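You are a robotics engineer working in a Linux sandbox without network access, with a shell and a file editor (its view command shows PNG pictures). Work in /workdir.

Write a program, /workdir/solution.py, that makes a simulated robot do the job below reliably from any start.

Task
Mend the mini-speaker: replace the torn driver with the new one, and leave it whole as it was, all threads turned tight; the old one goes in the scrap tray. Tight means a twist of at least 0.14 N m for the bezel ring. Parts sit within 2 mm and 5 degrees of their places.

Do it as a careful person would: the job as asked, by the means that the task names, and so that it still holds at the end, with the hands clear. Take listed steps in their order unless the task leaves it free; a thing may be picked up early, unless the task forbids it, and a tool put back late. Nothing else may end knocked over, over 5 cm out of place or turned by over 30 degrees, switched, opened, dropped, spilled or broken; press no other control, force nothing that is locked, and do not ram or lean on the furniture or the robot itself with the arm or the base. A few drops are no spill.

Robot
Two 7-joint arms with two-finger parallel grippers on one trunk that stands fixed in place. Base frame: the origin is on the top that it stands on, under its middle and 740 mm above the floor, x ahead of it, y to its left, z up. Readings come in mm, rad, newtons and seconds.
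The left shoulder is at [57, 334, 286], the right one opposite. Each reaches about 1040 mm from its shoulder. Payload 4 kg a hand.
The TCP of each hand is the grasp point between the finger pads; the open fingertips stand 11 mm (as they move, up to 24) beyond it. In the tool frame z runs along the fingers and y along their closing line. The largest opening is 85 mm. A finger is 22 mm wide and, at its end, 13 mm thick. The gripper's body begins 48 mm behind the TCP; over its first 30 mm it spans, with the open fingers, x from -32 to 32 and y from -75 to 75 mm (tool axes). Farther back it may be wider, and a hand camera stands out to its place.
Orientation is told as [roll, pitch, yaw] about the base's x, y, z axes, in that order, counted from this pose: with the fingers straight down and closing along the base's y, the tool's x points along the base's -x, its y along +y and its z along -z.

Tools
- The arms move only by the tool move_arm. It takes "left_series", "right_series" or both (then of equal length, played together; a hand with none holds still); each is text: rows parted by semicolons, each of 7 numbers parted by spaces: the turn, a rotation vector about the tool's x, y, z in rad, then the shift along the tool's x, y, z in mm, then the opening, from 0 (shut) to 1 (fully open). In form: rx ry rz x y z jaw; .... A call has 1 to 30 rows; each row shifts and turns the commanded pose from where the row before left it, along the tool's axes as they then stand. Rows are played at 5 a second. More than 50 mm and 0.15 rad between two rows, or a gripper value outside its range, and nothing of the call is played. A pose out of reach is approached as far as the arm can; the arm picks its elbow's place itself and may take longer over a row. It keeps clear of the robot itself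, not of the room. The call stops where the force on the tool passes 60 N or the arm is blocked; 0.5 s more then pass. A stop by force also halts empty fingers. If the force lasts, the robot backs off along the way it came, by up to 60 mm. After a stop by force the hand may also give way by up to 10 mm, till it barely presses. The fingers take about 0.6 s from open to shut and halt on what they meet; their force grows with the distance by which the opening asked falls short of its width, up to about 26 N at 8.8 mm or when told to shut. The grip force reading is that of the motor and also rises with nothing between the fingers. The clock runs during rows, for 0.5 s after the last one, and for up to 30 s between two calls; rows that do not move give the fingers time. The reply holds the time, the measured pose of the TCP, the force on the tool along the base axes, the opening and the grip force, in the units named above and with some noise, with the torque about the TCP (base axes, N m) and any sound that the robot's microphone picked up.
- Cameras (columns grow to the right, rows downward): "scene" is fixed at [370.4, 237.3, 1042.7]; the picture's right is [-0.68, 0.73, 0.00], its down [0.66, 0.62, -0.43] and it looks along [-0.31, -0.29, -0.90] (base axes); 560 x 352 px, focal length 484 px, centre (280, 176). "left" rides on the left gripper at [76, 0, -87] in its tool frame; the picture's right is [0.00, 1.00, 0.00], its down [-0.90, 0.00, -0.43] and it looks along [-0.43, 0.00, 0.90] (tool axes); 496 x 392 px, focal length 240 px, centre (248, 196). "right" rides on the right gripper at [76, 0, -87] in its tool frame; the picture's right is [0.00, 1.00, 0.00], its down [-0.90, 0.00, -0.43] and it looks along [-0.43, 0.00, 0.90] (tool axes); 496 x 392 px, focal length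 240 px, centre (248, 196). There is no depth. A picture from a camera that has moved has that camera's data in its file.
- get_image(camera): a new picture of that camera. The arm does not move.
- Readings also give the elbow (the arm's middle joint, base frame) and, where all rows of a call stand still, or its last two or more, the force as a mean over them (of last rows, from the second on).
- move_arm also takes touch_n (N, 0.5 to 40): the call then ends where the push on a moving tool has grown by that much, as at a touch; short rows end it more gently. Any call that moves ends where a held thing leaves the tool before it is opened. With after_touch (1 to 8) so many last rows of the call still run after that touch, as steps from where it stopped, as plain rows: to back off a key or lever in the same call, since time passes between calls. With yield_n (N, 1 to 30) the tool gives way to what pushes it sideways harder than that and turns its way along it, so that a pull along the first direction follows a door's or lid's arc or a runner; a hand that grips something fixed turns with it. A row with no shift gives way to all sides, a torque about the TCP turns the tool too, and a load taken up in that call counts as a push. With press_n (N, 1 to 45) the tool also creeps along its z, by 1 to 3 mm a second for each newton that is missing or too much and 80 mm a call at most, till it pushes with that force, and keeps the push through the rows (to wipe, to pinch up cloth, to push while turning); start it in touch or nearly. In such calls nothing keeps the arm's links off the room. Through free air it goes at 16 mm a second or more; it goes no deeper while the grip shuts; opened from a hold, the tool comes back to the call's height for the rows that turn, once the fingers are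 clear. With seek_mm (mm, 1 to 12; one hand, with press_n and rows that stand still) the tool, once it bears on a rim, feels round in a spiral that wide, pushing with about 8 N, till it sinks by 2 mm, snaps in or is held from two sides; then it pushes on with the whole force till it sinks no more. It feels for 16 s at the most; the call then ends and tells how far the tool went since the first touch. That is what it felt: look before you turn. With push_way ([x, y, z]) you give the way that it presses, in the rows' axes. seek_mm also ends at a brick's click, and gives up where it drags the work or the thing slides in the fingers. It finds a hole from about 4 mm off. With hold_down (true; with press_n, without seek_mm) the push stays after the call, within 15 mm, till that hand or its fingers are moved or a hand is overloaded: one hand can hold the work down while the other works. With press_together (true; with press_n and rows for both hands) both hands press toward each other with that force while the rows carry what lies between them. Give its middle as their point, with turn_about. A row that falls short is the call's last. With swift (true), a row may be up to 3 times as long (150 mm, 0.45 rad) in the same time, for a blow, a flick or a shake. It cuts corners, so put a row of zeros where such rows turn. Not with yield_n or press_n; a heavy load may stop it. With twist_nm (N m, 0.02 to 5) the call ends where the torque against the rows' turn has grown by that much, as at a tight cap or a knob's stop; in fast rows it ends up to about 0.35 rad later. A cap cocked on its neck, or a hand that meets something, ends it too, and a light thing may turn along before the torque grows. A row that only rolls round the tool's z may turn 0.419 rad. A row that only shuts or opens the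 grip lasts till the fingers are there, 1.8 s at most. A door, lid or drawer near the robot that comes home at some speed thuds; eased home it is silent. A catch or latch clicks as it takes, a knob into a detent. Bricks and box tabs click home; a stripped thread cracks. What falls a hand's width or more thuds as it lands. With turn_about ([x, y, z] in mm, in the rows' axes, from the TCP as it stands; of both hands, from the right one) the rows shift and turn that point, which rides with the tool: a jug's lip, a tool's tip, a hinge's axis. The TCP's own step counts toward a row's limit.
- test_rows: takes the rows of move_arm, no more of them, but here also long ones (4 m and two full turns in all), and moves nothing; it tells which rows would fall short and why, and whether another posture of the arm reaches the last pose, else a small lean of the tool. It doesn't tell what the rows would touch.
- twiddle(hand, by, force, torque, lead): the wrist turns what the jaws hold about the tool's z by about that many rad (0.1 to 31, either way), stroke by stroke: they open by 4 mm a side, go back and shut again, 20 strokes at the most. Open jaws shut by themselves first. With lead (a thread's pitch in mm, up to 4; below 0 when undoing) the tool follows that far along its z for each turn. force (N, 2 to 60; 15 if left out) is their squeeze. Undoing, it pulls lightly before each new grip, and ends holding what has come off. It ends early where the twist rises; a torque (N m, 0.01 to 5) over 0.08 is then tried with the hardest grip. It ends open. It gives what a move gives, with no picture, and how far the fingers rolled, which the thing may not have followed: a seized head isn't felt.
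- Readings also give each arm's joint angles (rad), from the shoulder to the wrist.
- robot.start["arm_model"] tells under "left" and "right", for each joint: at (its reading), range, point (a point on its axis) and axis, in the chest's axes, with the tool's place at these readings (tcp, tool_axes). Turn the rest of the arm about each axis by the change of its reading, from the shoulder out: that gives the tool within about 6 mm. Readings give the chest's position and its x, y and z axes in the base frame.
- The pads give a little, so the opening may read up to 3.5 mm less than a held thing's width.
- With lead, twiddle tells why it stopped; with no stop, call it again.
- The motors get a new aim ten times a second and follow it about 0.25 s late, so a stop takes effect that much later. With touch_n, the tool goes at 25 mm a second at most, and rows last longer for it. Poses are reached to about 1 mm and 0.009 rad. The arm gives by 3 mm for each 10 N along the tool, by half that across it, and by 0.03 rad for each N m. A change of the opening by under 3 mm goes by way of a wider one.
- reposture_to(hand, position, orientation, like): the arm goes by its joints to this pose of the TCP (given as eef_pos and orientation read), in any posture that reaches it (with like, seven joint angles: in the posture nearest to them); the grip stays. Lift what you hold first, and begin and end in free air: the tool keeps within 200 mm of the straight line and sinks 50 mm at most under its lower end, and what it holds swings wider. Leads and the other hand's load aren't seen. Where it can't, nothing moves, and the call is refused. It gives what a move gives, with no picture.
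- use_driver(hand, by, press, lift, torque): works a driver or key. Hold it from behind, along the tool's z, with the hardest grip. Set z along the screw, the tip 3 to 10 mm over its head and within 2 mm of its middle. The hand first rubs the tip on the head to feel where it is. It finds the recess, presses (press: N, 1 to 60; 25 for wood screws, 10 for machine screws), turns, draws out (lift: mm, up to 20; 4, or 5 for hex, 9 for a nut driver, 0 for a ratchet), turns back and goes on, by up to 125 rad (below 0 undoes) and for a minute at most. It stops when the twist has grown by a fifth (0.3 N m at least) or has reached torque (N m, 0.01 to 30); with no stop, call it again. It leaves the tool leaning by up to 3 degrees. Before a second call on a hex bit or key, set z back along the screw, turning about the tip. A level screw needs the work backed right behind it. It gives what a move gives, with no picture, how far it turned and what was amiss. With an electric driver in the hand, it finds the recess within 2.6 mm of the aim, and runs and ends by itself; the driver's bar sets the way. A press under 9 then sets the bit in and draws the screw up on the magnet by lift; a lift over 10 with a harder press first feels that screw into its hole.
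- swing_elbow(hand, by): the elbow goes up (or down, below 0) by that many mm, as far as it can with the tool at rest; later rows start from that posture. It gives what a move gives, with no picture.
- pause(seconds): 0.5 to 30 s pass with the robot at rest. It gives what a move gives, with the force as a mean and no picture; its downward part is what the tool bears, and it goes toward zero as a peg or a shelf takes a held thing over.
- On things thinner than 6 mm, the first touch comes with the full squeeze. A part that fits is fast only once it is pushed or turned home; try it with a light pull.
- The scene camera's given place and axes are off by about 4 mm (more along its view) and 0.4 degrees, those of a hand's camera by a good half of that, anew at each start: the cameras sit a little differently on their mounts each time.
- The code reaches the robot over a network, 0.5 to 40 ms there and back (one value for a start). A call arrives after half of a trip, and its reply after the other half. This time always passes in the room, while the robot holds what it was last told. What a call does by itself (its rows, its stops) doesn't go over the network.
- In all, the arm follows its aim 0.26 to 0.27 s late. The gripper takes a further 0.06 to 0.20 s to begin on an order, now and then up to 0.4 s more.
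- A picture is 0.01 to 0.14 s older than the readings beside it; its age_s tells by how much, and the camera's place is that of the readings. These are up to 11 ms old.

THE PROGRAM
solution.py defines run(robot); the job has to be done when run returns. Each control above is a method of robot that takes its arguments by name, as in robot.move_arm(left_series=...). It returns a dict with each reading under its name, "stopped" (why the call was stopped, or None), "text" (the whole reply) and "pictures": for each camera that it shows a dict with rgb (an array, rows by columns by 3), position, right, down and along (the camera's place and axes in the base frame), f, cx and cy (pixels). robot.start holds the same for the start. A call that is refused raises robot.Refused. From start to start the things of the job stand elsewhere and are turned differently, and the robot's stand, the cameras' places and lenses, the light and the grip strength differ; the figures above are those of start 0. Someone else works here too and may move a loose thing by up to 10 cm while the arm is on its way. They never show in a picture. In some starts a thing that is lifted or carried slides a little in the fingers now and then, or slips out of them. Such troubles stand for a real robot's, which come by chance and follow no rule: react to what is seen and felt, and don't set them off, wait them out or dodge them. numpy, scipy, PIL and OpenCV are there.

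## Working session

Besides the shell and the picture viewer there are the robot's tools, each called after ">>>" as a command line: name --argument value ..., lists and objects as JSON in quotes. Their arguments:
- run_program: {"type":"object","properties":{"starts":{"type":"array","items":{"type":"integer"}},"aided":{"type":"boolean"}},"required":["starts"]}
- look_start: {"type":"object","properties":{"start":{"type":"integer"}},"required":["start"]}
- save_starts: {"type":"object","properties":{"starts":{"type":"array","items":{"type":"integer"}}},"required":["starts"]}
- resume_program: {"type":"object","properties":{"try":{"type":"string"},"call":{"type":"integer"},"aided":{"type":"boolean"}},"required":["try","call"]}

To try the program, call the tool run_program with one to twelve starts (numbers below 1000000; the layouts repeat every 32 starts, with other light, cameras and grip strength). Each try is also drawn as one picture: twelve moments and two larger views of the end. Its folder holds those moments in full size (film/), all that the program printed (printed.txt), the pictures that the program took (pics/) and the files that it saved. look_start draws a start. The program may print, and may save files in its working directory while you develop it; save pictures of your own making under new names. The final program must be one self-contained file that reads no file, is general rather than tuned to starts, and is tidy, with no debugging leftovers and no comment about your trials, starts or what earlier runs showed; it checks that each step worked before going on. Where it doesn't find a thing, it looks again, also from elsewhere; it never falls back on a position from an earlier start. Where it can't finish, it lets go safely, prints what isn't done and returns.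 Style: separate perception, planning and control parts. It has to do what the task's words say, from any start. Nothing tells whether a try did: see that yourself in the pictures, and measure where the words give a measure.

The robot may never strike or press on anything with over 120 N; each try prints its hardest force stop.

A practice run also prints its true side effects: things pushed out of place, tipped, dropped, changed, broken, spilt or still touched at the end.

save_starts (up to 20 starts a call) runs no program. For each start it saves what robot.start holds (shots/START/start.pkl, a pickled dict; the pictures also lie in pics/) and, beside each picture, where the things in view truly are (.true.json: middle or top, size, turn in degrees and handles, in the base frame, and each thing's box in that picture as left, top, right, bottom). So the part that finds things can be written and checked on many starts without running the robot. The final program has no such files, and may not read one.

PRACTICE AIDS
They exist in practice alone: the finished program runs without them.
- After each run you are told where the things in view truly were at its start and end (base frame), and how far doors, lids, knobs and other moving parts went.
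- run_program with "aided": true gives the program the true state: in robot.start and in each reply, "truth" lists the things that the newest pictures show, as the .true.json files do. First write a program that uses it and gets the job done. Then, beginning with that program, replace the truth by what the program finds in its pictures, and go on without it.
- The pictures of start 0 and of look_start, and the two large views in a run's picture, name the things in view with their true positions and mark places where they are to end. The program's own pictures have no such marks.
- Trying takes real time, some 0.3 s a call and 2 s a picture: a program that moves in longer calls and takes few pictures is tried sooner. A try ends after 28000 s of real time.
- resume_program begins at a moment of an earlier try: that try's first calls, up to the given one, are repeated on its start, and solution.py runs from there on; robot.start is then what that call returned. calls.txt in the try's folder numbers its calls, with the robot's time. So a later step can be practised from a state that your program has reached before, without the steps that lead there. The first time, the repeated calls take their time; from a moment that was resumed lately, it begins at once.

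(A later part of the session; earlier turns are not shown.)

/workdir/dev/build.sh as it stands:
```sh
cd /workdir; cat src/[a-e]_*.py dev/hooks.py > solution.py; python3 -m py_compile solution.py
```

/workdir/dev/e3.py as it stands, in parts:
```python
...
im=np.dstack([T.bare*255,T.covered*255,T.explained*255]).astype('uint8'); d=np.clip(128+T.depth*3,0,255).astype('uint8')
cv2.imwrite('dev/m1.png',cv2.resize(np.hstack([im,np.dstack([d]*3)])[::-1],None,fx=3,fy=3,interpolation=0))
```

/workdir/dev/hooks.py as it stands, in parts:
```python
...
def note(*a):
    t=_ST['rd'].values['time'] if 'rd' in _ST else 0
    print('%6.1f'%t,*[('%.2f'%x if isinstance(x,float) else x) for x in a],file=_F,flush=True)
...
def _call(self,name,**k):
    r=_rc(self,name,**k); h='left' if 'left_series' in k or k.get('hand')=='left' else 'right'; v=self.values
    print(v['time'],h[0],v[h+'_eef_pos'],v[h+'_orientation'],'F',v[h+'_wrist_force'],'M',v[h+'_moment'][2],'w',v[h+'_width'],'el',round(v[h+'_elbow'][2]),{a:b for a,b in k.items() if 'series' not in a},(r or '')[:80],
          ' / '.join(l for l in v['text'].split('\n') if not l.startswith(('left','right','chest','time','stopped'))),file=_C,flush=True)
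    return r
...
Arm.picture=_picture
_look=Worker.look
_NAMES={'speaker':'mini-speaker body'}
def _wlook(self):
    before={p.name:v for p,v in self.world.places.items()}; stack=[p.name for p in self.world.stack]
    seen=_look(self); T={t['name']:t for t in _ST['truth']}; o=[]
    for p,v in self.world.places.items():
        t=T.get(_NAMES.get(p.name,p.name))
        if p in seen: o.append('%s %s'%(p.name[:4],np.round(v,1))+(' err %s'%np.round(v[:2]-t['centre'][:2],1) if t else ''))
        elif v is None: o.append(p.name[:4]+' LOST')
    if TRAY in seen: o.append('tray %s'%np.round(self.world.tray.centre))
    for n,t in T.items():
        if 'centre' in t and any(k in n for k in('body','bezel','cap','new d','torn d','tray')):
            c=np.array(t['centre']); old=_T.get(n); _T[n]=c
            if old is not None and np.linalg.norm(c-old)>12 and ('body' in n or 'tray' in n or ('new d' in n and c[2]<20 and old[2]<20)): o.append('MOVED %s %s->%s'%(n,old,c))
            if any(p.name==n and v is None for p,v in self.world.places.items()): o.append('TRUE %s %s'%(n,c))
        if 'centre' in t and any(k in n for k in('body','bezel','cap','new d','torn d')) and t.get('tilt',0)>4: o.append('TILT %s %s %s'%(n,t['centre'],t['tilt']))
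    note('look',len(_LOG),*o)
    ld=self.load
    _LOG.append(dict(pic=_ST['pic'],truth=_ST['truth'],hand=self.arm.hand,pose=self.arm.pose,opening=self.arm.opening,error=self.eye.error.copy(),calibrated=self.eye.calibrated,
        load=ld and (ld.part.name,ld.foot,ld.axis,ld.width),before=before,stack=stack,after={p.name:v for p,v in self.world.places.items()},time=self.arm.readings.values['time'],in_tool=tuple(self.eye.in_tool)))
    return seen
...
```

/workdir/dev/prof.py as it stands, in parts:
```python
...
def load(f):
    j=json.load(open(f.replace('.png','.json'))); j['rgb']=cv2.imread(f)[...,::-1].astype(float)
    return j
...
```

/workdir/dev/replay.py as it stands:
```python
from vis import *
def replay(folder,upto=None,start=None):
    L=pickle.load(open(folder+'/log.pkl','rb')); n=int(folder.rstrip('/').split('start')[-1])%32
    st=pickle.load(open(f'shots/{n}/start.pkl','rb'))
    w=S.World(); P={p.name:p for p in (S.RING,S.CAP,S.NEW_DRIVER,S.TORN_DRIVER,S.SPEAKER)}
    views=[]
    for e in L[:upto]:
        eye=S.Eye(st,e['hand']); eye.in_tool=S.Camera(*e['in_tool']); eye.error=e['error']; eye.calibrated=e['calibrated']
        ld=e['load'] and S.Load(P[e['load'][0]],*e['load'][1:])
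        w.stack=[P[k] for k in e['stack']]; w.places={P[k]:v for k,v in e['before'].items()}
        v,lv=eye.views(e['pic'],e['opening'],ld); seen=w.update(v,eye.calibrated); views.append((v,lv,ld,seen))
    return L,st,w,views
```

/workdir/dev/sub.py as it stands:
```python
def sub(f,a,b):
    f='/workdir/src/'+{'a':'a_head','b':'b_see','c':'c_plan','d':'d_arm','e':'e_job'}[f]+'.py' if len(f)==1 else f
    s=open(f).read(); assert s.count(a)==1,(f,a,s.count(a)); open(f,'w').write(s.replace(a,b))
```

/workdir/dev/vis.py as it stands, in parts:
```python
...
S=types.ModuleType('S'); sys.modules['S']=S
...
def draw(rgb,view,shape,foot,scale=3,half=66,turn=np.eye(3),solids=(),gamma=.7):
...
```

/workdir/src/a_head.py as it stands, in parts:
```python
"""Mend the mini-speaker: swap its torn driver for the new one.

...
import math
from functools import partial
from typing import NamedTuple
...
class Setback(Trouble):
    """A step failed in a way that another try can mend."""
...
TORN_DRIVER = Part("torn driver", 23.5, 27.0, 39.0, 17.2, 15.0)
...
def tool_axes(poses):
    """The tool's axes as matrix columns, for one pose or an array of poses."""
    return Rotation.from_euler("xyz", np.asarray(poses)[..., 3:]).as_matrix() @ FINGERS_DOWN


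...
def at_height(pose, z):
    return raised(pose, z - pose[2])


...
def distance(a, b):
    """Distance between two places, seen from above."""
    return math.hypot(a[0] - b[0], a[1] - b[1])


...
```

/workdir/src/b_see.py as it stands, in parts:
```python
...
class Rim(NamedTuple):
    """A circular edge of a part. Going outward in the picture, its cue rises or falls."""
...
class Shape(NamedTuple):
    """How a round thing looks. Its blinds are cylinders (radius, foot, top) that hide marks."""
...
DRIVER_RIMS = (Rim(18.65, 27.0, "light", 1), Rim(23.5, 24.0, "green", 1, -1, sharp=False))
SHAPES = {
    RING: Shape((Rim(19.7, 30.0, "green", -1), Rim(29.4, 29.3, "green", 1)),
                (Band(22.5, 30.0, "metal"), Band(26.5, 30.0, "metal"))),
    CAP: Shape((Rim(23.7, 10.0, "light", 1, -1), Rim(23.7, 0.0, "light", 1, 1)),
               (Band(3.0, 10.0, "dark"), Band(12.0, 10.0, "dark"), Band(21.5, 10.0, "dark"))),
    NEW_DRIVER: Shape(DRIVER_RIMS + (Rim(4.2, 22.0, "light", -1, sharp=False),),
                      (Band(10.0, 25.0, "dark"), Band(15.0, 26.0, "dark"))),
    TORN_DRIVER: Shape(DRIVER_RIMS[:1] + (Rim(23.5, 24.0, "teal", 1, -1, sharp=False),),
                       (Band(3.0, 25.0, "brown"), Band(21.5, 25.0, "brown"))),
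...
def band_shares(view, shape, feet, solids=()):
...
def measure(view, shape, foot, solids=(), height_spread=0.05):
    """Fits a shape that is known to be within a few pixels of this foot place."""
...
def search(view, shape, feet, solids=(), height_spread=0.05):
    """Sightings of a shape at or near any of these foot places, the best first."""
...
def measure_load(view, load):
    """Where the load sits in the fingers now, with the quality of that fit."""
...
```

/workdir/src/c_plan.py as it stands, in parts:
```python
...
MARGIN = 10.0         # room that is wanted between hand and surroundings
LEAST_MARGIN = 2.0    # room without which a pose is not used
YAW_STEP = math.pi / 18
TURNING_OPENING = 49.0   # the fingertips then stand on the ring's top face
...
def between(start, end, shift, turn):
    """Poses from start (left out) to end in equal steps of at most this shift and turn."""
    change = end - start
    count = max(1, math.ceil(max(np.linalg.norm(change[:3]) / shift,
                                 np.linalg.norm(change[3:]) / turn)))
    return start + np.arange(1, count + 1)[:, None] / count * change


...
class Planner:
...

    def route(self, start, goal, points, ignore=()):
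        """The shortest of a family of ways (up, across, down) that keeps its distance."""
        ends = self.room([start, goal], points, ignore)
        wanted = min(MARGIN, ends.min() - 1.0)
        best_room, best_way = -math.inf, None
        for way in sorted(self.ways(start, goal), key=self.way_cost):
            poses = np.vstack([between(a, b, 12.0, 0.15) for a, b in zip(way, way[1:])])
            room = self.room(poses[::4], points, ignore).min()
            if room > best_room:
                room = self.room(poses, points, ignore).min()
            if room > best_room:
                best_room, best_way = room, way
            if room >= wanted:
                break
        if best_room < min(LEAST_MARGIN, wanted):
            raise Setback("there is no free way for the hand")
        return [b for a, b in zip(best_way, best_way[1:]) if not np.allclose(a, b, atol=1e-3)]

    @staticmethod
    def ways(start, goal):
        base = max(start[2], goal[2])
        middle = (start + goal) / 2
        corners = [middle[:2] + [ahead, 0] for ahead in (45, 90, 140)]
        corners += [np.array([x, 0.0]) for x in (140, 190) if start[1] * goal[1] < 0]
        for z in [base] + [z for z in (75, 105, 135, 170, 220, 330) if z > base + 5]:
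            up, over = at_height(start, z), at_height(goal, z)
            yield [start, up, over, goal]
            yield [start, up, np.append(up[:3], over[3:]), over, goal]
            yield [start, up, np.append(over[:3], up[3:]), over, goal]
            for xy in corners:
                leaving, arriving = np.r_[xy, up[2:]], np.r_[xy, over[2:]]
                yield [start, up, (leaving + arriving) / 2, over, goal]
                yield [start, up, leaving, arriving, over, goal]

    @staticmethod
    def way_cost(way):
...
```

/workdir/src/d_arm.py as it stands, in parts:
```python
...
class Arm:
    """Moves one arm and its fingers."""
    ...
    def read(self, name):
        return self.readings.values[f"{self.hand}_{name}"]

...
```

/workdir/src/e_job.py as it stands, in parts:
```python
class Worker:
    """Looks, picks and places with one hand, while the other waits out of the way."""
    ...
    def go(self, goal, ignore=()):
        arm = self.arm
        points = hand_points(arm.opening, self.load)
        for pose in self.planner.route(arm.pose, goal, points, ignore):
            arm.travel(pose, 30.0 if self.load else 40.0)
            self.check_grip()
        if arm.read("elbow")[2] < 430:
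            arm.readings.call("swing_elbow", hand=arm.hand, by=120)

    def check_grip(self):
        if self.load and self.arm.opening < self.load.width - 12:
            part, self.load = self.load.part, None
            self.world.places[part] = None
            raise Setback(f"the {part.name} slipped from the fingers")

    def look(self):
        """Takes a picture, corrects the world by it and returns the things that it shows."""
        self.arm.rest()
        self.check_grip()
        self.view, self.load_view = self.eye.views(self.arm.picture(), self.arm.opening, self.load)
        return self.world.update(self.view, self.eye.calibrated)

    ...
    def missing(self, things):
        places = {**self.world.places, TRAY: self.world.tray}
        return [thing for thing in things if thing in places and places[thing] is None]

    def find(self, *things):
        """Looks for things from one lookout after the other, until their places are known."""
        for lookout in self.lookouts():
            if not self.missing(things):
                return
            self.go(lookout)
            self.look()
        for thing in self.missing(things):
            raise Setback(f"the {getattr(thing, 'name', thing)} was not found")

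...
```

```bash
cd /workdir; cat > dev/e7.py <<'EOF'
from replay import *
ims=[]
for s in (8,3,0,1,4):
    L,st,w,views=replay(f'runs/026_start{s}')
    ks=[i for i,e in enumerate(L) if 'torn driver' in e['before']][:4]
    for k in ks:
        e=L[k]; v=views[k][0]; t={t['name']:t for t in e['truth']}.get('torn driver')
        if not t: continue
        foot=np.array([*t['centre'][:2],4.]); f,q=S.measure(v,S.SHAPES[S.TORN_DRIVER],foot)
        print(s,k,f-foot,q,[np.round(x,2) for x in S.band_shares(v,S.SHAPES[S.TORN_DRIVER],f)])
        ims.append(draw(e['pic']['rgb'],v,S.SHAPES[S.TORN_DRIVER],f,scale=2,half=64))
while len(ims)%5: ims.append(ims[0]*0)
cv2.imwrite('dev/m1.png',np.vstack([np.hstack(ims[i:i+5]) for i in range(0,len(ims),5)]))
EOF
python3 dev/e7.py; tail -4 runs/026_start2/notes.txt | cut -c1-200; tail -4 runs/026_start2/trace.txt | cut -c1-200;  grep TROUBLE runs/026_start1/notes.txt; grep -h "picked\|set down" runs/026*/notes.txt | awk '{$1="";print}' | sort | tr '\n' ';'
```

```text
8 18 [-0.54 -0.3   0.01] 0.5 [array([1., 1.]), array([1., 1.])]
8 19 [-0.34 -0.31  0.  ] 0.4930555555555556 [array([1., 1.]), array([1., 1.])]
8 20 [-0.91 -0.82  0.  ] 0.4583333333333333 [array([1., 1.]), array([1., 1.])]
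8 21 [-0.84 -0.91  0.  ] 0.5 [array([1., 1.]), array([1., 1.])]
3 19 [-0.43 -0.2   0.01] 0.5 [array([1., 1.]), array([1., 1.])]
3 20 [-0.47  0.17  0.  ] 0.5 [array([1., 1.]), array([1., 1.])]
3 21 [-0.24  0.07  0.  ] 0.4305555555555556 [array([1., 1.]), array([1., 1.])]
3 22 [-0.54  0.13  0.  ] 0.4930555555555556 [array([1., 1.]), array([1., 1.])]
0 20 [-0.24  0.75  0.01] 0.5 [array([1., 1.]), array([1., 1.])]
0 21 [0.47 0.47 0.  ] 0.5 [array([1., 1.]), array([1., 1.])]
0 22 [0.76 0.97 0.  ] 0.3819444444444444 [array([1., 1.]), array([1., 1.])]
0 23 [ 0.13 -0.32  0.  ] 0.4513888888888889 [array([1., 1.]), array([1., 1.])]
1 20 [-0.15  0.8   0.  ] 0.5 [array([1., 1.]), array([1., 1.])]
1 21 [0.58 0.95 0.  ] 0.5 [array([1., 1.]), array([0.93, 1.  ])]
1 22 [1.28 1.37 0.  ] 0.5 [array([1., 1.]), array([0.93, 1.  ])]
1 23 [1.5  1.08 0.  ] 0.4930555555555556 [array([1., 1.]), array([0.86, 1.  ])]
4 19 [ 0.08 -0.07  0.01] 0.5 [array([1., 1.]), array([1., 1.])]
4 20 [-0.07 -1.07  0.  ] 0.5 [array([1., 1.]), array([1., 1.])]
4 21 [ 1.3  -0.98  0.  ] 0.3958333333333333 [array([1., 1.]), array([1., 1.])]
4 22 [0. 0. 0.] 0.0 [array([0., 0.]), array([0., 0.])]
  33.9 TROUBLE there is no free way for the hand ['work', 'prepare', 'calibrate', 'go', 'route']
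  37.2 look 7 spea [ 154.5 -217.4   -2.9] err [ 2.5 -3.4] new  [  56.1 -158.6   -2.5] err [ 2.1 -3.6] tray [125. 108.]
  37.2 TROUBLE there is no free way for the hand ['work', 'prepare', 'calibrate', 'go', 'route']
  38.9 look 8 spea [ 154.4 -217.5   -2.9] err [ 2.4 -3.5] new  [  56.  -158.8   -2.8] err [ 2.  -3.8] tray [125. 108.]
35.7 l [250.0, 111.7, 376.5] [0.002, 0.497, 0.3] F [-0.2, 0.3, -0.3] M -0.02 w 85.3 el 702 {}  
36.5 l [250.1, 111.7, 376.6] [0.003, 0.499, 0.3] F [-0.2, 0.1, 0.5] M 0.0 w 85.3 el 702 {}  
37.2 l [250.0, 111.8, 376.7] [0.003, 0.499, 0.3] F [-0.8, 0.2, 0.2] M 0.01 w 85.3 el 702 {}  
38.9 l [250.0, 111.8, 376.7] [0.003, 0.499, 0.3] F [-0.2, 0.3, 0.7] M -0.01 w 85.3 el 702 {}  
 276.2 TROUBLE the right arm cannot reach where it should ['work', 'bring', 'find', 'go', 'travel']
 283.1 TROUBLE the right arm cannot reach where it should ['work', 'bring', 'find', 'go', 'travel']
 290.3 TROUBLE the right arm cannot reach where it should ['work', 'bring', 'find', 'go', 'travel']
 297.3 TROUBLE the right arm cannot reach where it should ['work', 'bring', 'find', 'go', 'travel']
 304.3 TROUBLE the right arm cannot reach where it should ['work', 'bring', 'find', 'go', 'travel']
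 310.9 TROUBLE the right arm cannot reach where it should ['work', 'bring', 'find', 'go', 'travel']
 319.7 TROUBLE the right arm cannot reach where it should ['work', 'bring', 'find', 'go', 'travel']
 picked bezel ring 58.20 weight 0.70; picked bezel ring 58.40 weight 0.60; picked bezel ring 58.70 weight -0.10; picked bezel ring 58.70 weight 0.50; picked bezel ring 58.90 weight 0.80; picked mesh cap 46.90 weight -0.20; picked mesh cap 47.30 weight -0.20; picked mesh cap 47.40 weight 0.80; picked mesh cap 47.70 weight -0.00; picked mesh cap 47.70 weight -0.80; picked speaker 58.70 weight 3.00; picked speaker 58.90 weight 2.10; picked torn driver 46.70 weight 0.30; picked torn driver 46.80 weight -0.20; picked torn driver 46.90 weight -0.20; picked torn driver 47.00 weight 0.30; picked torn driver 47.00 weight 0.70; set down bezel ring -0.10 True; set down bezel ring -0.30 True; set down bezel ring 0.00 True; set down bezel ring 0.30 True; set down bezel ring 7.10 True; set down mesh cap -0.00 True; set down mesh cap -0.10 True; set down mesh cap -0.20 True; set down mesh cap 0.10 True; set down mesh cap 0.20 True; set down torn driver -0.25 True; set down torn driver -1.65 True; set down torn driver -1.66 True; set down torn driver 0.20 True; set down torn driver 4.84 True;
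```

View /workdir/dev/m1.png

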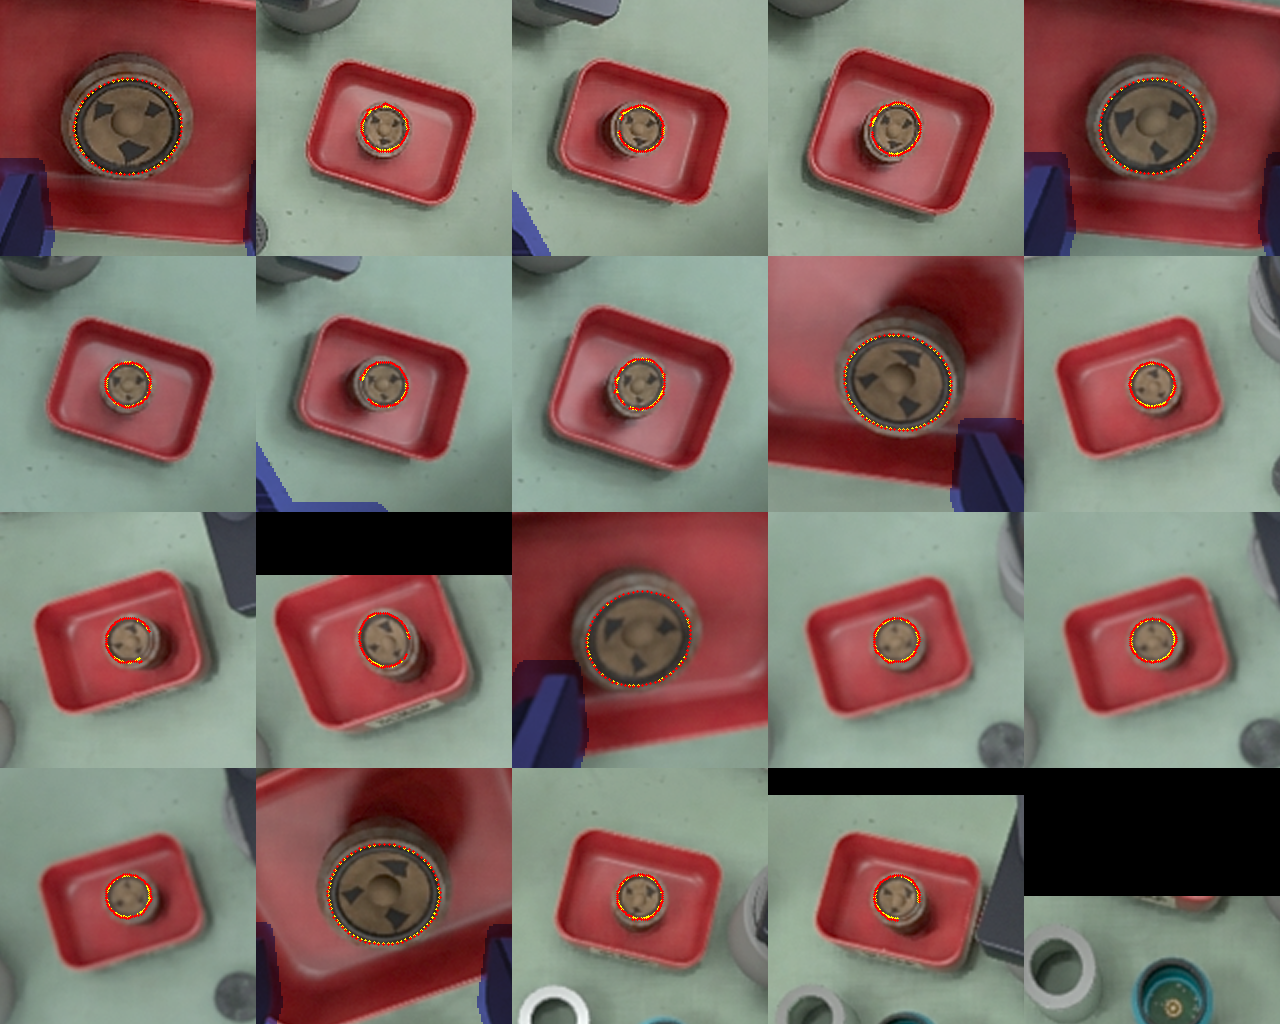

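```bash
cd /workdir && grep -n "set down.*[47]\.[18]" runs/026*/notes.txt; cat > dev/tr.sh <<'EOF'
# tr.sh run t0 t1
awk -v a=$2 -v b=$3 '$1>=a && $1<=b' runs/$1/trace.txt | sed "s/{'touch_n': \(.\)}/T\1/; s/stopped in row/row/; s/(.* hand): //; s/{}//; s/, / /g" | cut -c1-${4:-150}
EOF
for r in $(grep -l "set down.*[47]\.[18]" runs/026*/notes.txt); do t=$(grep "set down.*[47]\.[18]" $r | awk '{print $1}'); d=$(basename $(dirname $r)); echo $d; sh dev/tr.sh $d $(python3 -c "print($t-5,$t+2)"); done; sh dev/tr.sh 026_start1 268 278
```

```text
runs/026_start1/notes.txt:29: 193.3 set down bezel ring 7.10 True
runs/026_start3/notes.txt:38: 239.4 set down torn driver 4.84 True
026_start1
188.3 r [140.4 -6.3 103.9] [0.007 -0.001 -2.786] F [0.3 0.3 -0.2] M -0.03 w 58.4 el 626   
190.0 r [119.7 100.3 104.1] [-0.007 0.01 -2.098] F [0.4 0.1 -0.7] M -0.01 w 58.4 el 607   
191.3 r [120.5 99.6 39.3] [0.005 0.005 -2.094] F [0.6 -0.6 0.4] M 0.0 w 58.4 el 582   
192.2 r [120.7 99.7 35.3] [0.005 0.007 -2.095] F [0.5 0.8 -0.2] M 0.0 w 58.4 el 577 T3  
193.3 r [120.5 99.8 34.2] [0.005 0.007 -2.095] F [0.5 -0.8 0.8] M -0.01 w 58.4 el 577 T3 row 2 the force on the tool changed by as much as was a 
194.2 r [120.5 99.8 34.1] [0.005 0.007 -2.095] F [0.6 -0.9 -0.1] M -0.02 w 68.4 el 577   
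195.2 r [119.9 99.8 40.7] [0.004 0.007 -2.095] F [0.4 -0.7 1.2] M 0.01 w 68.4 el 579   
026_start3
234.8 l [117.5 106.5 119.8] [0.08 0.007 0.171] F [-0.1 0.1 -0.2] M 0.01 w 46.4 el 695   
236.1 l [118.6 106.6 119.4] [0.08 0.007 0.171] F [0.8 -1.0 0.3] M 0.02 w 46.4 el 695   
237.2 l [116.6 107.8 55.3] [0.08 0.007 0.171] F [-0.7 0.5 -1.1] M 0.01 w 46.4 el 668   
238.2 l [117.9 106.8 51.7] [0.079 0.007 0.18] F [0.1 -0.2 -0.7] M 0.03 w 46.4 el 664 T3  
239.4 l [118.0 106.5 49.1] [0.079 0.007 0.18] F [0.1 0.5 0.3] M -0.01 w 46.4 el 667 T3 row 2 the force on the tool changed by as much as was as 
240.9 l [118.0 106.4 49.1] [0.079 0.007 0.18] F [-0.5 0.7 -0.5] M 0.03 w 56.1 el 667   
269.1 r [249.9 -109.5 313.8] [-0.007 0.507 -0.305] F [1.0 -0.2 -0.4] M 0.01 w 56.1 el 628   
269.9 r [249.7 -109.4 313.8] [-0.007 0.504 -0.3] F [0.2 0.7 -0.1] M 0.03 w 56.1 el 626   
273.1 r [249.7 -109.5 315.9] [-0.007 0.503 -0.302] F [-0.8 -0.4 0.1] M 0.02 w 56.1 el 627   
274.8 r [251.4 15.4 316.5] [0.004 0.505 -0.304] F [0.5 -0.5 0.6] M 0.02 w 56.1 el 574   
275.5 r [251.6 16.6 316.5] [0.004 0.505 -0.304] F [-0.1 0.1 -0.1] M -0.01 w 56.1 el 581   
276.2 r [250.7 18.1 316.1] [0.012 0.499 -0.298] F [-1.0 -1.0 1.1] M -0.01 w 56.1 el 584   
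277.0 r [250.8 17.9 326.5] [0.012 0.497 -0.3] F [1.1 0.9 0.2] M 0.01 w 56.1 el 587   
```

```bash
cd /workdir && cat > /tmp/ed.py <<'EOF'
import sys; sys.path.insert(0,'/workdir/dev')
from sub import sub
sub('b','''Shape(DRIVER_RIMS[:1] + (Rim(23.5, 24.0, "teal", 1, -1, sharp=False),),''','''Shape(DRIVER_RIMS[:1] + (Rim(15.8, 26.0, "light", -1, sharp=False),),''')
s=open('/workdir/src/c_plan.py').read()
a=s.index('    def route(self'); b=s.index('    @staticmethod\n    def way_cost')
s=s[:a]+'''    def route(self, start, goal, points, ignore=()):
        """The shortest of a family of ways (up, across, down) that keeps its distance."""
        ends = self.room([start, goal], points, ignore)
        wanted = min(MARGIN, ends.min() - 1.0)
        hanging = -min((points @ tool_axes(pose)[2]).min() for pose in (start, goal))
        lowest = hanging + CLEAR_HEIGHT if distance(start, goal) > 25 else 0.0
        best_room, best_way = -math.inf, None
        for way in sorted(self.ways(start, goal, lowest), key=self.way_cost):
            poses = np.vstack([between(a, b, 12.0, 0.15) for a, b in zip(way, way[1:])])
            room = self.room(poses[::4], points, ignore).min()
            if room > best_room:
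                room = self.room(poses, points, ignore).min()
            if room > best_room:
                best_room, best_way = room, way
            if room >= wanted:
                break
        if best_room < min(LEAST_MARGIN, wanted):
            raise Setback("there is no free way for the hand")
        return [b for a, b in zip(best_way, best_way[1:]) if not np.allclose(a, b, atol=1e-3)]

    @staticmethod
    def ways(start, goal, lowest):
        corners = [(start + goal)[:2] / 2 + [ahead, 0] for ahead in (0, 45, 90, 140)]
        corners += [np.array([x, y], float) for x in (140, 190) for y in (-120, 0, 120)]
        for z in [lowest] + [z for z in (135, 170, 220, 330) if z > lowest + 10]:
            up, over = at_height(start, max(start[2], z)), at_height(goal, max(goal[2], z))
            yield [start, up, over, goal]
            yield [start, up, np.append(up[:3], over[3:]), over, goal]
            yield [start, up, np.append(over[:3], up[3:]), over, goal]
            for xy in corners:
                leaving, arriving = np.r_[xy, up[2:]], np.r_[xy, over[2:]]
                yield [start, up, (leaving + arriving) / 2, over, goal]
                yield [start, up, leaving, arriving, over, goal]

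'''+s[b:]
s=s.replace('''YAW_STEP =''','''CLEAR_HEIGHT = 86.0   # above any loose thing, wherever it may have been moved
YAW_STEP =''',1)
open('/workdir/src/c_plan.py','w').write(s)
sub('e','''            self.go(lookout)
            self.look()
        for thing in self.missing(things):''','''            with suppress(Setback):
                self.go(lookout)
            self.look()
        for thing in self.missing(things):''')
sub('e','''        try:
            self.check_grip()
        except Setback:
            pass
''','''        with suppress(Setback):
            self.check_grip()
''')
sub('a','from functools import partial','from contextlib import suppress\nfrom functools import partial')
sub('/workdir/dev/hooks.py',"""round(v[h+'_elbow'][2]),""","""round(v[h+'_elbow'][2]),'q',np.round(v[h+'_joint angles'],1),""")
sub('/workdir/dev/hooks.py',"""_look=Worker.look""","""_tv=Arm.travel
def _travel(self,goal,*a):
    try: _tv(self,goal,*a)
    except Setback as e:
        if 'cannot reach' in str(e):
            p=self.pose; A=tool_axes(p); row=np.r_[Rotation.from_matrix(A.T@tool_axes(goal)).as_rotvec(),(goal-p)[:3]@A,min(self.jaw/85,1)]
            note('SHORT',p,goal,self.read('joint angles'),self.readings.robot.test_rows(**{self.hand+'_series':' '.join('%.4f'%v for v in row)})['text'])
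        raise
Arm.travel=_travel
_look=Worker.look""")
sub('/workdir/dev/hooks.py',"""    note('look',len(_LOG),*o)
""","""    if self.load and self.load.part in SHAPES:
        l2,q=measure_load(self.load_view,self.load); o.append('LOAD %s d %s tilt %.3f q %.2f'%(self.load.part.name[:4],np.round(l2.foot-self.load.foot,1),l2.axis[0]-self.load.axis[0],q))
    note('look',len(_LOG),*o)
""")
EOF
python3 /tmp/ed.py; sh dev/build.sh; cat > dev/e8.py <<'EOF'
from replay import *
for s in (8,3,0,1,4):
    L,st,w,views=replay(f'runs/026_start{s}',upto=22)
    for k,(v,lv,ld,seen) in enumerate(views):
        if ld:
            l2,q=S.measure_load(lv,ld); e=L[k]; t={t['name']:t for t in e['truth']}[ld.part.name]
            print(s,k,l2.foot-ld.foot,l2.axis-ld.axis,q,'true',(np.array(t['centre'])-e['pose'][:3])@S.tool_axes(e['pose'])-(ld.foot+ld.axis*ld.part.height/2),t.get('tilt'))
        if S.TORN_DRIVER.name in L[k]['before']: print(s,k,S.TORN_DRIVER in seen,end='; ')
EOF
python3 dev/e8.py
```

```text
8 17 [-0.15 -0.44 -1.39] [0.05 0.   0.  ] 0.8394953051643192 true [0.34 0.19 0.5 ] 5
8 18 True; 8 19 True; 8 20 True; 8 21 True; 3 17 [ 0.98 -0.19  1.71] [0.03 0.   0.  ] 0.8055555555555556 true [ 0.54 -0.35  5.48] 5
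3 18 [ 1.05 -0.19  1.69] [0.03 0.   0.  ] 0.7708333333333333 true [0.36 0.08 5.91] 5
3 19 True; 3 20 True; 3 21 True; 0 19 [-0.23  0.54 -1.43] [0.02 0.   0.  ] 0.9020931142410016 true [ 0.46 -0.26  0.14] 13
0 20 True; 0 21 True; 1 19 [-0.36  0.47 -1.84] [0.02 0.   0.  ] 0.8801523297491038 true [0.11 0.49 0.14] 14
1 20 True; 1 21 True; 4 18 [ 0.75 -0.5  -1.42] [0.01 0.   0.  ] 0.9441510172143974 true [-0.25  0.2   0.1 ] 1
4 19 True; 4 20 True; 4 21 True; 
```

>>> run_program --starts '[0,1,2,3,5,6,7,9]' --aided true

```text
start 0: the program ran to its end; ended at 454 s after 395 calls; force stops 0; side effects: none; picture: runs/027_start0/film.png
truly, at the start (base frame, mm): mini-speaker body middle [116.0, 34.0, 27.0], turned 92.0 degrees; new driver middle [38.0, 110.0, 14.0], turned -72.0 degrees; mesh cap middle [116.0, 34.0, 68.0], turned 92.0 degrees; bezel ring middle [116.0, 34.0, 61.0], turned 92.0 degrees; torn driver middle [116.0, 34.0, 53.0], turned 92.0 degrees; can scrap top [30.0, -160.0, 4.0], turned 90.0 degrees
truly, at the end (base frame, mm): mini-speaker body middle [135.0, 44.0, 27.0], turned 84.0 degrees; new driver middle [135.0, 44.0, 53.0], turned -93.0 degrees; mesh cap middle [136.0, 44.0, 68.0], turned 155.0 degrees; bezel ring middle [135.0, 44.0, 61.0], turned -74.0 degrees; torn driver middle [33.0, -147.0, 18.0], turned 53.0 degrees; can scrap top [30.0, -160.0, 4.0], turned 90.0 degrees; scrap tray middle [30.0, -160.0, 14.0], turned 90.0 degrees; leaflet middle [-216.0, -76.0, 133.0], turned 87.0 degrees

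start 1: the program ran to its end; ended at 460 s after 384 calls; force stops 0; side effects: none; picture: runs/027_start1/film.png
truly, at the start (base frame, mm): mini-speaker body middle [108.0, -10.0, 27.0], turned 31.0 degrees; new driver middle [7.0, 211.0, 14.0], turned 72.0 degrees; mesh cap middle [108.0, -10.0, 68.0], turned 31.0 degrees; bezel ring middle [108.0, -10.0, 61.0], turned 31.0 degrees; torn driver middle [108.0, -10.0, 53.0], turned 31.0 degrees; can scrap top [30.0, -160.0, 4.0], turned 90.0 degrees
truly, at the end (base frame, mm): mini-speaker body middle [137.0, -2.0, 27.0], turned 16.0 degrees; new driver middle [138.0, -1.0, 53.0], turned 57.0 degrees; mesh cap middle [138.0, -1.0, 68.0], turned 105.0 degrees; bezel ring middle [137.0, -2.0, 61.0], turned 156.0 degrees; torn driver middle [33.0, -151.0, 18.0], turned 34.0 degrees; can scrap top [30.0, -160.0, 4.0], turned 90.0 degrees; scrap tray middle [30.0, -160.0, 14.0], turned 90.0 degrees; leaflet middle [-275.0, -65.0, 133.0], turned 78.0 degrees

start 2: the program ran to its end; ended at 528 s after 469 calls; force stops 0; side effects: none; picture: runs/027_start2/film.png
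truly, at the start (base frame, mm): mini-speaker body middle [152.0, -214.0, 27.0], turned -71.0 degrees; new driver middle [54.0, -155.0, 14.0], turned -167.0 degrees; mesh cap middle [152.0, -214.0, 68.0], turned -71.0 degrees; bezel ring middle [152.0, -214.0, 61.0], turned -71.0 degrees; torn driver middle [152.0, -214.0, 53.0], turned -71.0 degrees; can scrap top [120.0, 110.0, 4.0], turned -90.0 degrees; leaflet middle [422.0, -28.0, 133.0], turned -71.0 degrees; lid middle [550.0, -480.0, 153.0], turned -70.0 degrees; penetrating oil can middle [550.0, -480.0, 81.0], turned -70.0 degrees; scrap tray middle [120.0, 110.0, 14.0], turned -90.0 degrees
truly, at the end (base frame, mm): mini-speaker body middle [172.0, -210.0, 27.0], turned -79.0 degrees; new driver middle [173.0, -210.0, 53.0], turned -179.0 degrees; mesh cap middle [172.0, -210.0, 68.0], turned -67.0 degrees; bezel ring middle [172.0, -210.0, 61.0], turned -40.0 degrees; torn driver middle [121.0, 108.0, 18.0], turned -59.0 degrees; can scrap top [120.0, 110.0, 4.0], turned -90.0 degrees; leaflet middle [422.0, -28.0, 133.0], turned -71.0 degrees; lid middle [550.0, -480.0, 153.0], turned -70.0 degrees; scrap tray middle [120.0, 110.0, 14.0], turned -90.0 degrees; penetrating oil can middle [550.0, -480.0, 81.0], turned -70.0 degrees
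truly, parts that move: way bar (green end pushed in: it drives in; red: o slides from -5 (shut) to 5 (open) mm: 5 at the start, 5 to 5 on the way, 5 at the end

start 3: the program ran to its end; ended at 348 s after 321 calls; force stops 0; side effects: none; picture: runs/027_start3/film.png
truly, at the start (base frame, mm): mini-speaker body middle [127.0, -137.0, 27.0], turned -114.0 degrees; new driver middle [214.0, -43.0, 14.0], turned 87.0 degrees; mesh cap middle [127.0, -137.0, 68.0], turned -114.0 degrees; bezel ring middle [127.0, -137.0, 61.0], turned -114.0 degrees; torn driver middle [127.0, -137.0, 53.0], turned -114.0 degrees; can scrap top [120.0, 110.0, 4.0], turned -90.0 degrees; lid middle [550.0, -480.0, 153.0], turned -70.0 degrees; leaflet middle [445.0, 13.0, 133.0], turned -106.0 degrees; penetrating oil can middle [550.0, -480.0, 81.0], turned -70.0 degrees; glue bottle middle [550.0, 320.0, 88.0], turned -90.0 degrees
truly, at the end (base frame, mm): mini-speaker body middle [127.0, -142.0, 27.0], turned -112.0 degrees; new driver middle [190.0, -60.0, 14.0], turned 88.0 degrees; mesh cap middle [20.0, -161.0, 5.0], turned -62.0 degrees; bezel ring middle [211.0, -210.0, 15.0], turned -48.0 degrees; torn driver middle [118.0, 106.0, 18.0], turned -151.0 degrees; can scrap top [120.0, 110.0, 4.0], turned -90.0 degrees; scrap tray middle [120.0, 110.0, 14.0], turned -90.0 degrees; leaflet middle [445.0, 13.0, 133.0], turned -106.0 degrees; lid middle [550.0, -480.0, 153.0], turned -70.0 degrees; penetrating oil can middle [550.0, -480.0, 81.0], turned -70.0 degrees; cross screwdriver middle [250.0, 369.0, 101.0], turned -90.0 degrees
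Stopped: the new driver does not go into its seat. Not done: fit the new driver; fit the mesh cap; fit the bezel ring; screw the bezel ring tight.

start 5: the program ran to its end; ended at 557 s after 493 calls; force stops 0; side effects: none; picture: runs/027_start5/film.png
truly, at the start (base frame, mm): mini-speaker body middle [101.0, -96.0, 27.0], turned -124.0 degrees; new driver middle [110.0, -213.0, 14.0], turned -146.0 degrees; mesh cap middle [101.0, -96.0, 68.0], turned -124.0 degrees; bezel ring middle [101.0, -96.0, 61.0], turned -124.0 degrees; can scrap top [120.0, 110.0, 4.0], turned -90.0 degrees; leaflet middle [422.0, -56.0, 133.0], turned -88.0 degrees; lid middle [550.0, -480.0, 153.0], turned -70.0 degrees; penetrating oil can middle [550.0, -480.0, 81.0], turned -70.0 degrees
truly, at the end (base frame, mm): mini-speaker body middle [102.0, -114.0, 27.0], turned -121.0 degrees; new driver middle [103.0, -115.0, 53.0], turned 176.0 degrees; mesh cap middle [102.0, -115.0, 68.0], turned -162.0 degrees; bezel ring middle [102.0, -114.0, 61.0], turned -43.0 degrees; torn driver middle [121.0, 103.0, 18.0], turned 176.0 degrees; can scrap top [120.0, 110.0, 4.0], turned -90.0 degrees; scrap tray middle [120.0, 110.0, 14.0], turned -90.0 degrees; leaflet middle [422.0, -56.0, 133.0], turned -88.0 degrees; lid middle [550.0, -480.0, 153.0], turned -70.0 degrees; penetrating oil can middle [550.0, -480.0, 81.0], turned -70.0 degrees

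start 6: the program ran to its end; ended at 468 s after 391 calls; force stops 0; side effects: none; picture: runs/027_start6/film.png
truly, at the start (base frame, mm): mini-speaker body middle [109.0, 17.0, 27.0], turned -72.0 degrees; new driver middle [116.0, -184.0, 14.0], turned 8.0 degrees; mesh cap middle [109.0, 17.0, 68.0], turned -72.0 degrees; bezel ring middle [109.0, 17.0, 61.0], turned -72.0 degrees; torn driver middle [109.0, 17.0, 53.0], turned -72.0 degrees; can scrap top [70.0, 160.0, 4.0], turned -90.0 degrees; glue bottle middle [500.0, 370.0, 88.0], turned -90.0 degrees; leaflet middle [297.0, -112.0, 133.0], turned -83.0 degrees; cross screwdriver middle [200.0, 419.0, 101.0], turned -90.0 degrees; lid middle [500.0, -430.0, 153.0], turned -70.0 degrees; electric cross screwdriver middle [199.0, 502.0, 159.0], turned -90.0 degrees; penetrating oil can middle [500.0, -430.0, 81.0], turned -70.0 degrees
truly, at the end (base frame, mm): mini-speaker body middle [141.0, 11.0, 27.0], turned -88.0 degrees; new driver middle [141.0, 12.0, 53.0], turned -9.0 degrees; mesh cap middle [142.0, 11.0, 68.0], turned -87.0 degrees; bezel ring middle [141.0, 11.0, 61.0], turned -44.0 degrees; torn driver middle [74.0, 151.0, 18.0], turned -59.0 degrees; can scrap top [70.0, 160.0, 4.0], turned -90.0 degrees; leaflet middle [297.0, -112.0, 133.0], turned -83.0 degrees; scrap tray middle [70.0, 160.0, 14.0], turned -90.0 degrees; lid middle [500.0, -430.0, 153.0], turned -70.0 degrees; penetrating oil can middle [500.0, -430.0, 81.0], turned -70.0 degrees; cross screwdriver middle [200.0, 419.0, 101.0], turned -90.0 degrees
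truly, parts that move: way bar (green end pushed in: it drives in; red: o slides from -5 (shut) to 5 (open) mm: 5 at the start, 5 to 5 on the way, 5 at the end; electric cross screwdriver shaft turns from 0 (shut) to 360 (open) degrees: -0 at the start, -0 to -0 on the way, -0 at the end

start 7: the program ran to its end; ended at 443 s after 386 calls; force stops 0; side effects: none; picture: runs/027_start7/film.png
truly, at the start (base frame, mm): mini-speaker body middle [133.0, -14.0, 27.0], turned -141.0 degrees; new driver middle [185.0, -131.0, 14.0], turned 139.0 degrees; mesh cap middle [133.0, -14.0, 68.0], turned -141.0 degrees; bezel ring middle [133.0, -14.0, 61.0], turned -141.0 degrees; can scrap top [71.0, -194.0, 4.0], turned -102.0 degrees; lid middle [550.0, -480.0, 153.0], turned -70.0 degrees; penetrating oil can middle [550.0, -480.0, 81.0], turned -70.0 degrees; leaflet middle [393.0, -51.0, 133.0], turned -107.0 degrees; glue bottle middle [550.0, 320.0, 88.0], turned -90.0 degrees
truly, at the end (base frame, mm): mini-speaker body middle [137.0, -23.0, 27.0], turned -135.0 degrees; new driver middle [137.0, -23.0, 53.0], turned 134.0 degrees; mesh cap middle [136.0, -22.0, 68.0], turned -135.0 degrees; bezel ring middle [137.0, -23.0, 61.0], turned -17.0 degrees; torn driver middle [68.0, -192.0, 18.0], turned -179.0 degrees; can scrap top [71.0, -194.0, 4.0], turned -102.0 degrees; scrap tray middle [71.0, -194.0, 14.0], turned -102.0 degrees; leaflet middle [393.0, -51.0, 133.0], turned -107.0 degrees; lid middle [550.0, -480.0, 153.0], turned -70.0 degrees; penetrating oil can middle [550.0, -480.0, 81.0], turned -70.0 degrees; cross screwdriver middle [250.0, 369.0, 101.0], turned -90.0 degrees

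start 9: the program ran to its end; ended at 485 s after 413 calls; force stops 0; side effects: none; picture: runs/027_start9/film.png
truly, at the start (base frame, mm): mini-speaker body middle [95.0, -63.0, 27.0], turned -97.0 degrees; new driver middle [131.0, -156.0, 14.0], turned -70.0 degrees; mesh cap middle [95.0, -63.0, 68.0], turned -97.0 degrees; bezel ring middle [95.0, -63.0, 61.0], turned -97.0 degrees; torn driver middle [95.0, -63.0, 53.0], turned -97.0 degrees; can scrap top [70.0, 160.0, 4.0], turned -90.0 degrees; lid middle [500.0, -430.0, 153.0], turned -70.0 degrees; penetrating oil can middle [500.0, -430.0, 81.0], turned -70.0 degrees; leaflet middle [357.0, 58.0, 133.0], turned -96.0 degrees
truly, at the end (base frame, mm): mini-speaker body middle [96.0, -92.0, 27.0], turned -119.0 degrees; new driver middle [96.0, -92.0, 53.0], turned -98.0 degrees; mesh cap middle [96.0, -92.0, 68.0], turned -119.0 degrees; bezel ring middle [96.0, -92.0, 61.0], turned 17.0 degrees; torn driver middle [74.0, 152.0, 18.0], turned -1.0 degrees; can scrap top [70.0, 160.0, 4.0], turned -90.0 degrees; lid middle [500.0, -430.0, 153.0], turned -70.0 degrees; leaflet middle [357.0, 58.0, 133.0], turned -96.0 degrees; scrap tray middle [70.0, 160.0, 14.0], turned -90.0 degrees; penetrating oil can middle [500.0, -430.0, 81.0], turned -70.0 degrees
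```

```bash
cd /workdir; cat > dev/sm.py <<'EOF'
import sys,re,glob,pickle,numpy as np
v='-v' in sys.argv
for f in sorted([f for a in sys.argv[1:] if a!='-v' for f in glob.glob(f'runs/{a}*')],key=lambda f:(f[:8],int(f.split('start')[-1]))):
    try: lines=open(f+'/notes.txt').read().split('\n')
    except OSError: continue
    o=[]; tight=[]
    for l in lines:
        l=l.strip(); t=l.split(' ')[0]
        if 'TROUBLE' in l or 'SHORT' in l or 'NOTE' in l: o.append(l[:260])
        for m in re.finditer(r'(MOVED [^\]]*\]->\[[^\]]*\]|TILT [^\]]*\] \d+|TRUE [^\]]*\])',l):
            if not(m[1].startswith('TILT') and 'LOAD' in l) and (not o or m[1] not in ' '.join(o)): o.append(t+' '+m[1])
        if v and re.search(r' (seat|seated|load) ',l): o.append(l[:200])
        m=re.search(r'turned (\S+) (True|False) \[.*, (\S+)\] (\S+)',l)
        if m: tight.append('%s%s/%s/%s'%(m[1],'!' if m[2]=='True' else '',m[3],m[4]))
    print(f[5:],'|',' '.join(tight[-5:]))
    for l in o: print('    ',re.sub(r'\s+',' ',l))
EOF
python3 dev/sm.py 027; python3 dev/sm.py -v 027_start3 027_start0 027_start1 027_start9 | grep -v TROUBLE
```

```text
027_start0 | -4.36/0.04/2.30 -3.86/0.0/1.30 -0.02!/0.02/0.10 -0.15!/0.01/-0.10 -0.20!/0.03/0.00
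     64.2 MOVED mini-speaker body [116. 34. 27.]->[137. 35. 27.]
027_start1 | -4.54/0.0/1.80 -4.54/0.01/0.80 -0.47!/-0.02/-0.30 -0.06!/0.02/-0.40 -0.05!/0.04/-0.50
     66.2 MOVED mini-speaker body [108. -10. 27.]->[138. -9. 27.]
027_start2 | -4.36/-0.03/1.60 -4.36/-0.01/0.80 -0.95!/0.03/-0.40 -0.05!/0.01/-0.60 -0.08!/0.01/-0.40
     69.5 MOVED mini-speaker body [ 152. -214. 27.]->[ 169. -204. 27.]
     328.2 TROUBLE the mesh cap does not go into its seat ['run', 'run', 'work', 'bring', 'seat']
     341.4 TROUBLE the mesh cap does not go into its seat ['run', 'run', 'work', 'bring', 'seat']
     356.2 TROUBLE the mesh cap does not go into its seat ['run', 'run', 'work', 'bring', 'seat']
027_start3 | 
     252.1 TROUBLE the new driver does not go into its seat ['run', 'run', 'work', 'bring', 'seat']
     266.1 TROUBLE the new driver does not go into its seat ['run', 'run', 'work', 'bring', 'seat']
     280.4 TROUBLE the new driver does not go into its seat ['run', 'run', 'work', 'bring', 'seat']
     294.6 TROUBLE the new driver does not go into its seat ['run', 'run', 'work', 'bring', 'seat']
     309.2 TROUBLE the new driver does not go into its seat ['run', 'run', 'work', 'bring', 'seat']
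     322.9 TROUBLE the new driver does not go into its seat ['run', 'run', 'work', 'bring', 'seat']
     336.6 TROUBLE the new driver does not go into its seat ['run', 'run', 'work', 'bring', 'seat']
027_start5 | -3.06/0.01/0.70 -0.54!/-0.01/0.00 -0.13!/0.01/-0.10 -1.00/0.04/0.00 -0.39!/0.05/-0.30
     303.3 TROUBLE the mesh cap does not go into its seat ['run', 'run', 'work', 'bring', 'seat']
     317.1 TROUBLE the mesh cap does not go into its seat ['run', 'run', 'work', 'bring', 'seat']
     332.2 TROUBLE the mesh cap does not go into its seat ['run', 'run', 'work', 'bring', 'seat']
     345.6 TROUBLE the mesh cap does not go into its seat ['run', 'run', 'work', 'bring', 'seat']
     361.6 TROUBLE the mesh cap does not go into its seat ['run', 'run', 'work', 'bring', 'seat']
027_start6 | -4.36/-0.05/2.00 -4.36/0.04/1.10 -0.59!/0.02/0.00 -0.01!/0.06/0.00 -0.03!/0.02/0.20
     71.8 MOVED mini-speaker body [109. 17. 27.]->[139. 17. 27.]
027_start7 | -1.64/0.02/2.60 -4.37/0.01/1.90 -1.86!/-0.04/1.00 -0.14!/0.04/0.70 -0.02!/-0.03/0.60
027_start9 | -4.53/0.05/3.40 -4.54/0.0/2.20 -3.78!/0.01/1.00 -0.32!/-0.02/0.20 -0.01!/0.0/0.30
     78.9 MOVED mini-speaker body [ 95. -63. 27.]->[ 95. -83. 27.]
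027_start0 | -4.36/0.04/2.30 -3.86/0.0/1.30 -0.02!/0.02/0.10 -0.15!/0.01/-0.10 -0.20!/0.03/0.00
     64.2 MOVED mini-speaker body [116. 34. 27.]->[137. 35. 27.]
     263.6 load new driver [-0.32 -0. 38.2 ] [-0.82 0.59 37.75] [-0. 0. -1.] [-0. 0. -1.] 0.85
     274.3 seat new driver [-0.42 -0.22 0.2 ] -0.30
     278.8 seated [0.01 0.29 0.69]
     298.9 load mesh cap [ 0.22 -0. 23.4 ] [-1.2 0.55 24.25] [-0. 0. -1.] [-0.01 0. -1. ] 0.86
     306.4 seat mesh cap [-0.11 -0.31 0.7 ] 1.00
     310.7 seated [ 1.35 -0.14 -1.7 ]
     328.4 load bezel ring [-0.28 0. 27.3 ] [ 0.29 0.64 26.62] [ 0. 0. -1.] [-0.01 0. -1. ] 0.92
     339.6 seat bezel ring [-0.54 -0.78 -0.1 ] 0.80
     345.9 seated None
027_start1 | -4.54/0.0/1.80 -4.54/0.01/0.80 -0.47!/-0.02/-0.30 -0.06!/0.02/-0.40 -0.05!/0.04/-0.50
     66.2 MOVED mini-speaker body [108. -10. 27.]->[138. -9. 27.]
     268.2 load new driver [-0.21 0. 38.8 ] [ 0.09 0.59 37.89] [ 0. 0. -1.] [ 0.01 0. -1. ] 0.80
     278.3 seat new driver [-0.27 0.57 0. ] 0.60
     283.1 seated [-0.02 0.33 0.05]
     302.3 load mesh cap [-0.4 -0. 23.2] [-1.63 0.53 23.68] [-0. 0. -1.] [-0. 0. -1.] 0.68
     308.8 seat mesh cap [-0.43 0.41 0. ] 0.60
     313.8 seated [ 0.88 0.61 -1.37]
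     335.0 load bezel ring [ 0.33 0. 27.59] [ 0.7 0.8 26.52] [ 0. -0. -1.] [-0.01 0. -1. ] 0.81
     345.7 seat bezel ring [ 0.12 -0.06 3.21] 0.20
     351.9 seated None
027_start3 | 
     242.5 load new driver [ 0.1 0. 38.7] [ 3.14 -0.18 39.56] [-0. 0. -1.] [ 0.01 0. -1. ] 0.55
     250.2 seat new driver [-0.42 -0.2 7.9 ] 0.90
     256.4 load new driver [ 0.1 0. 38.7] [ 3.15 -0.19 39.47] [-0. 0. -1.] [ 0.01 0. -1. ] 0.56
     264.2 seat new driver [-0.34 -0.06 8.1 ] -0.10
     270.4 load new driver [ 0.1 0. 38.7] [ 3.22 -0.17 39.54] [-0. 0. -1.] [ 0.01 0. -1. ] 0.54
     278.5 seat new driver [0.42 0.11 7.7 ] 1.10
     284.7 load new driver [ 0.1 0. 38.7] [ 3.11 -0.2 39.56] [-0. 0. -1.] [ 0.01 0. -1. ] 0.54
     292.7 seat new driver [ 0.49 -0.15 8. ] 0.60
     299.0 load new driver [ 0.1 0. 38.7] [ 3.1 -0.2 39.62] [-0. 0. -1.] [ 0.01 0. -1. ] 0.54
     307.3 seat new driver [-0.28 -0.29 8.1 ] -0.60
     313.4 load new driver [ 0.1 0. 38.7] [ 3.06 -0.2 39.65] [-0. 0. -1.] [ 0.01 0. -1. ] 0.53
     321.0 seat new driver [ 0.26 -0.3 8. ] -0.40
     327.1 load new driver [ 0.1 0. 38.7] [ 3.07 -0.19 39.65] [-0. 0. -1.] [ 0.01 0. -1. ] 0.53
     334.6 seat new driver [0.46 0.13 8. ] 0.10
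027_start9 | -4.53/0.05/3.40 -4.54/0.0/2.20 -3.78!/0.01/1.00 -0.32!/-0.02/0.20 -0.01!/0.0/0.30
     78.9 MOVED mini-speaker body [ 95. -63. 27.]->[ 95. -83. 27.]
     290.8 load new driver [-0.78 0. 38.2 ] [ 0.54 -0.26 37.73] [ 0. 0. -1.] [ 0. 0. -1.] 0.96
     306.8 seat new driver [ 0.83 -0.26 0. ] 0.30
     311.4 seated [0.47 0.11 0.17]
     333.1 load mesh cap [-0.67 -0. 23.3 ] [-0.93 -0.18 23.99] [ 0. -0. -1.] [-0. 0. -1.] 0.43
     340.0 seat mesh cap [0.12 0.03 0.09] 0.40
     344.8 seated [-0.09 0.57 -1.33]
     361.9 load bezel ring [ 0.18 0. 27.2 ] [ 1.31 -0.22 26.15] [ 0. -0. -1.] [-0.01 0. -1. ] 0.70
     374.0 seat bezel ring [-0.09 -0.24 0.1 ] 0.70
     380.3 seated None
```

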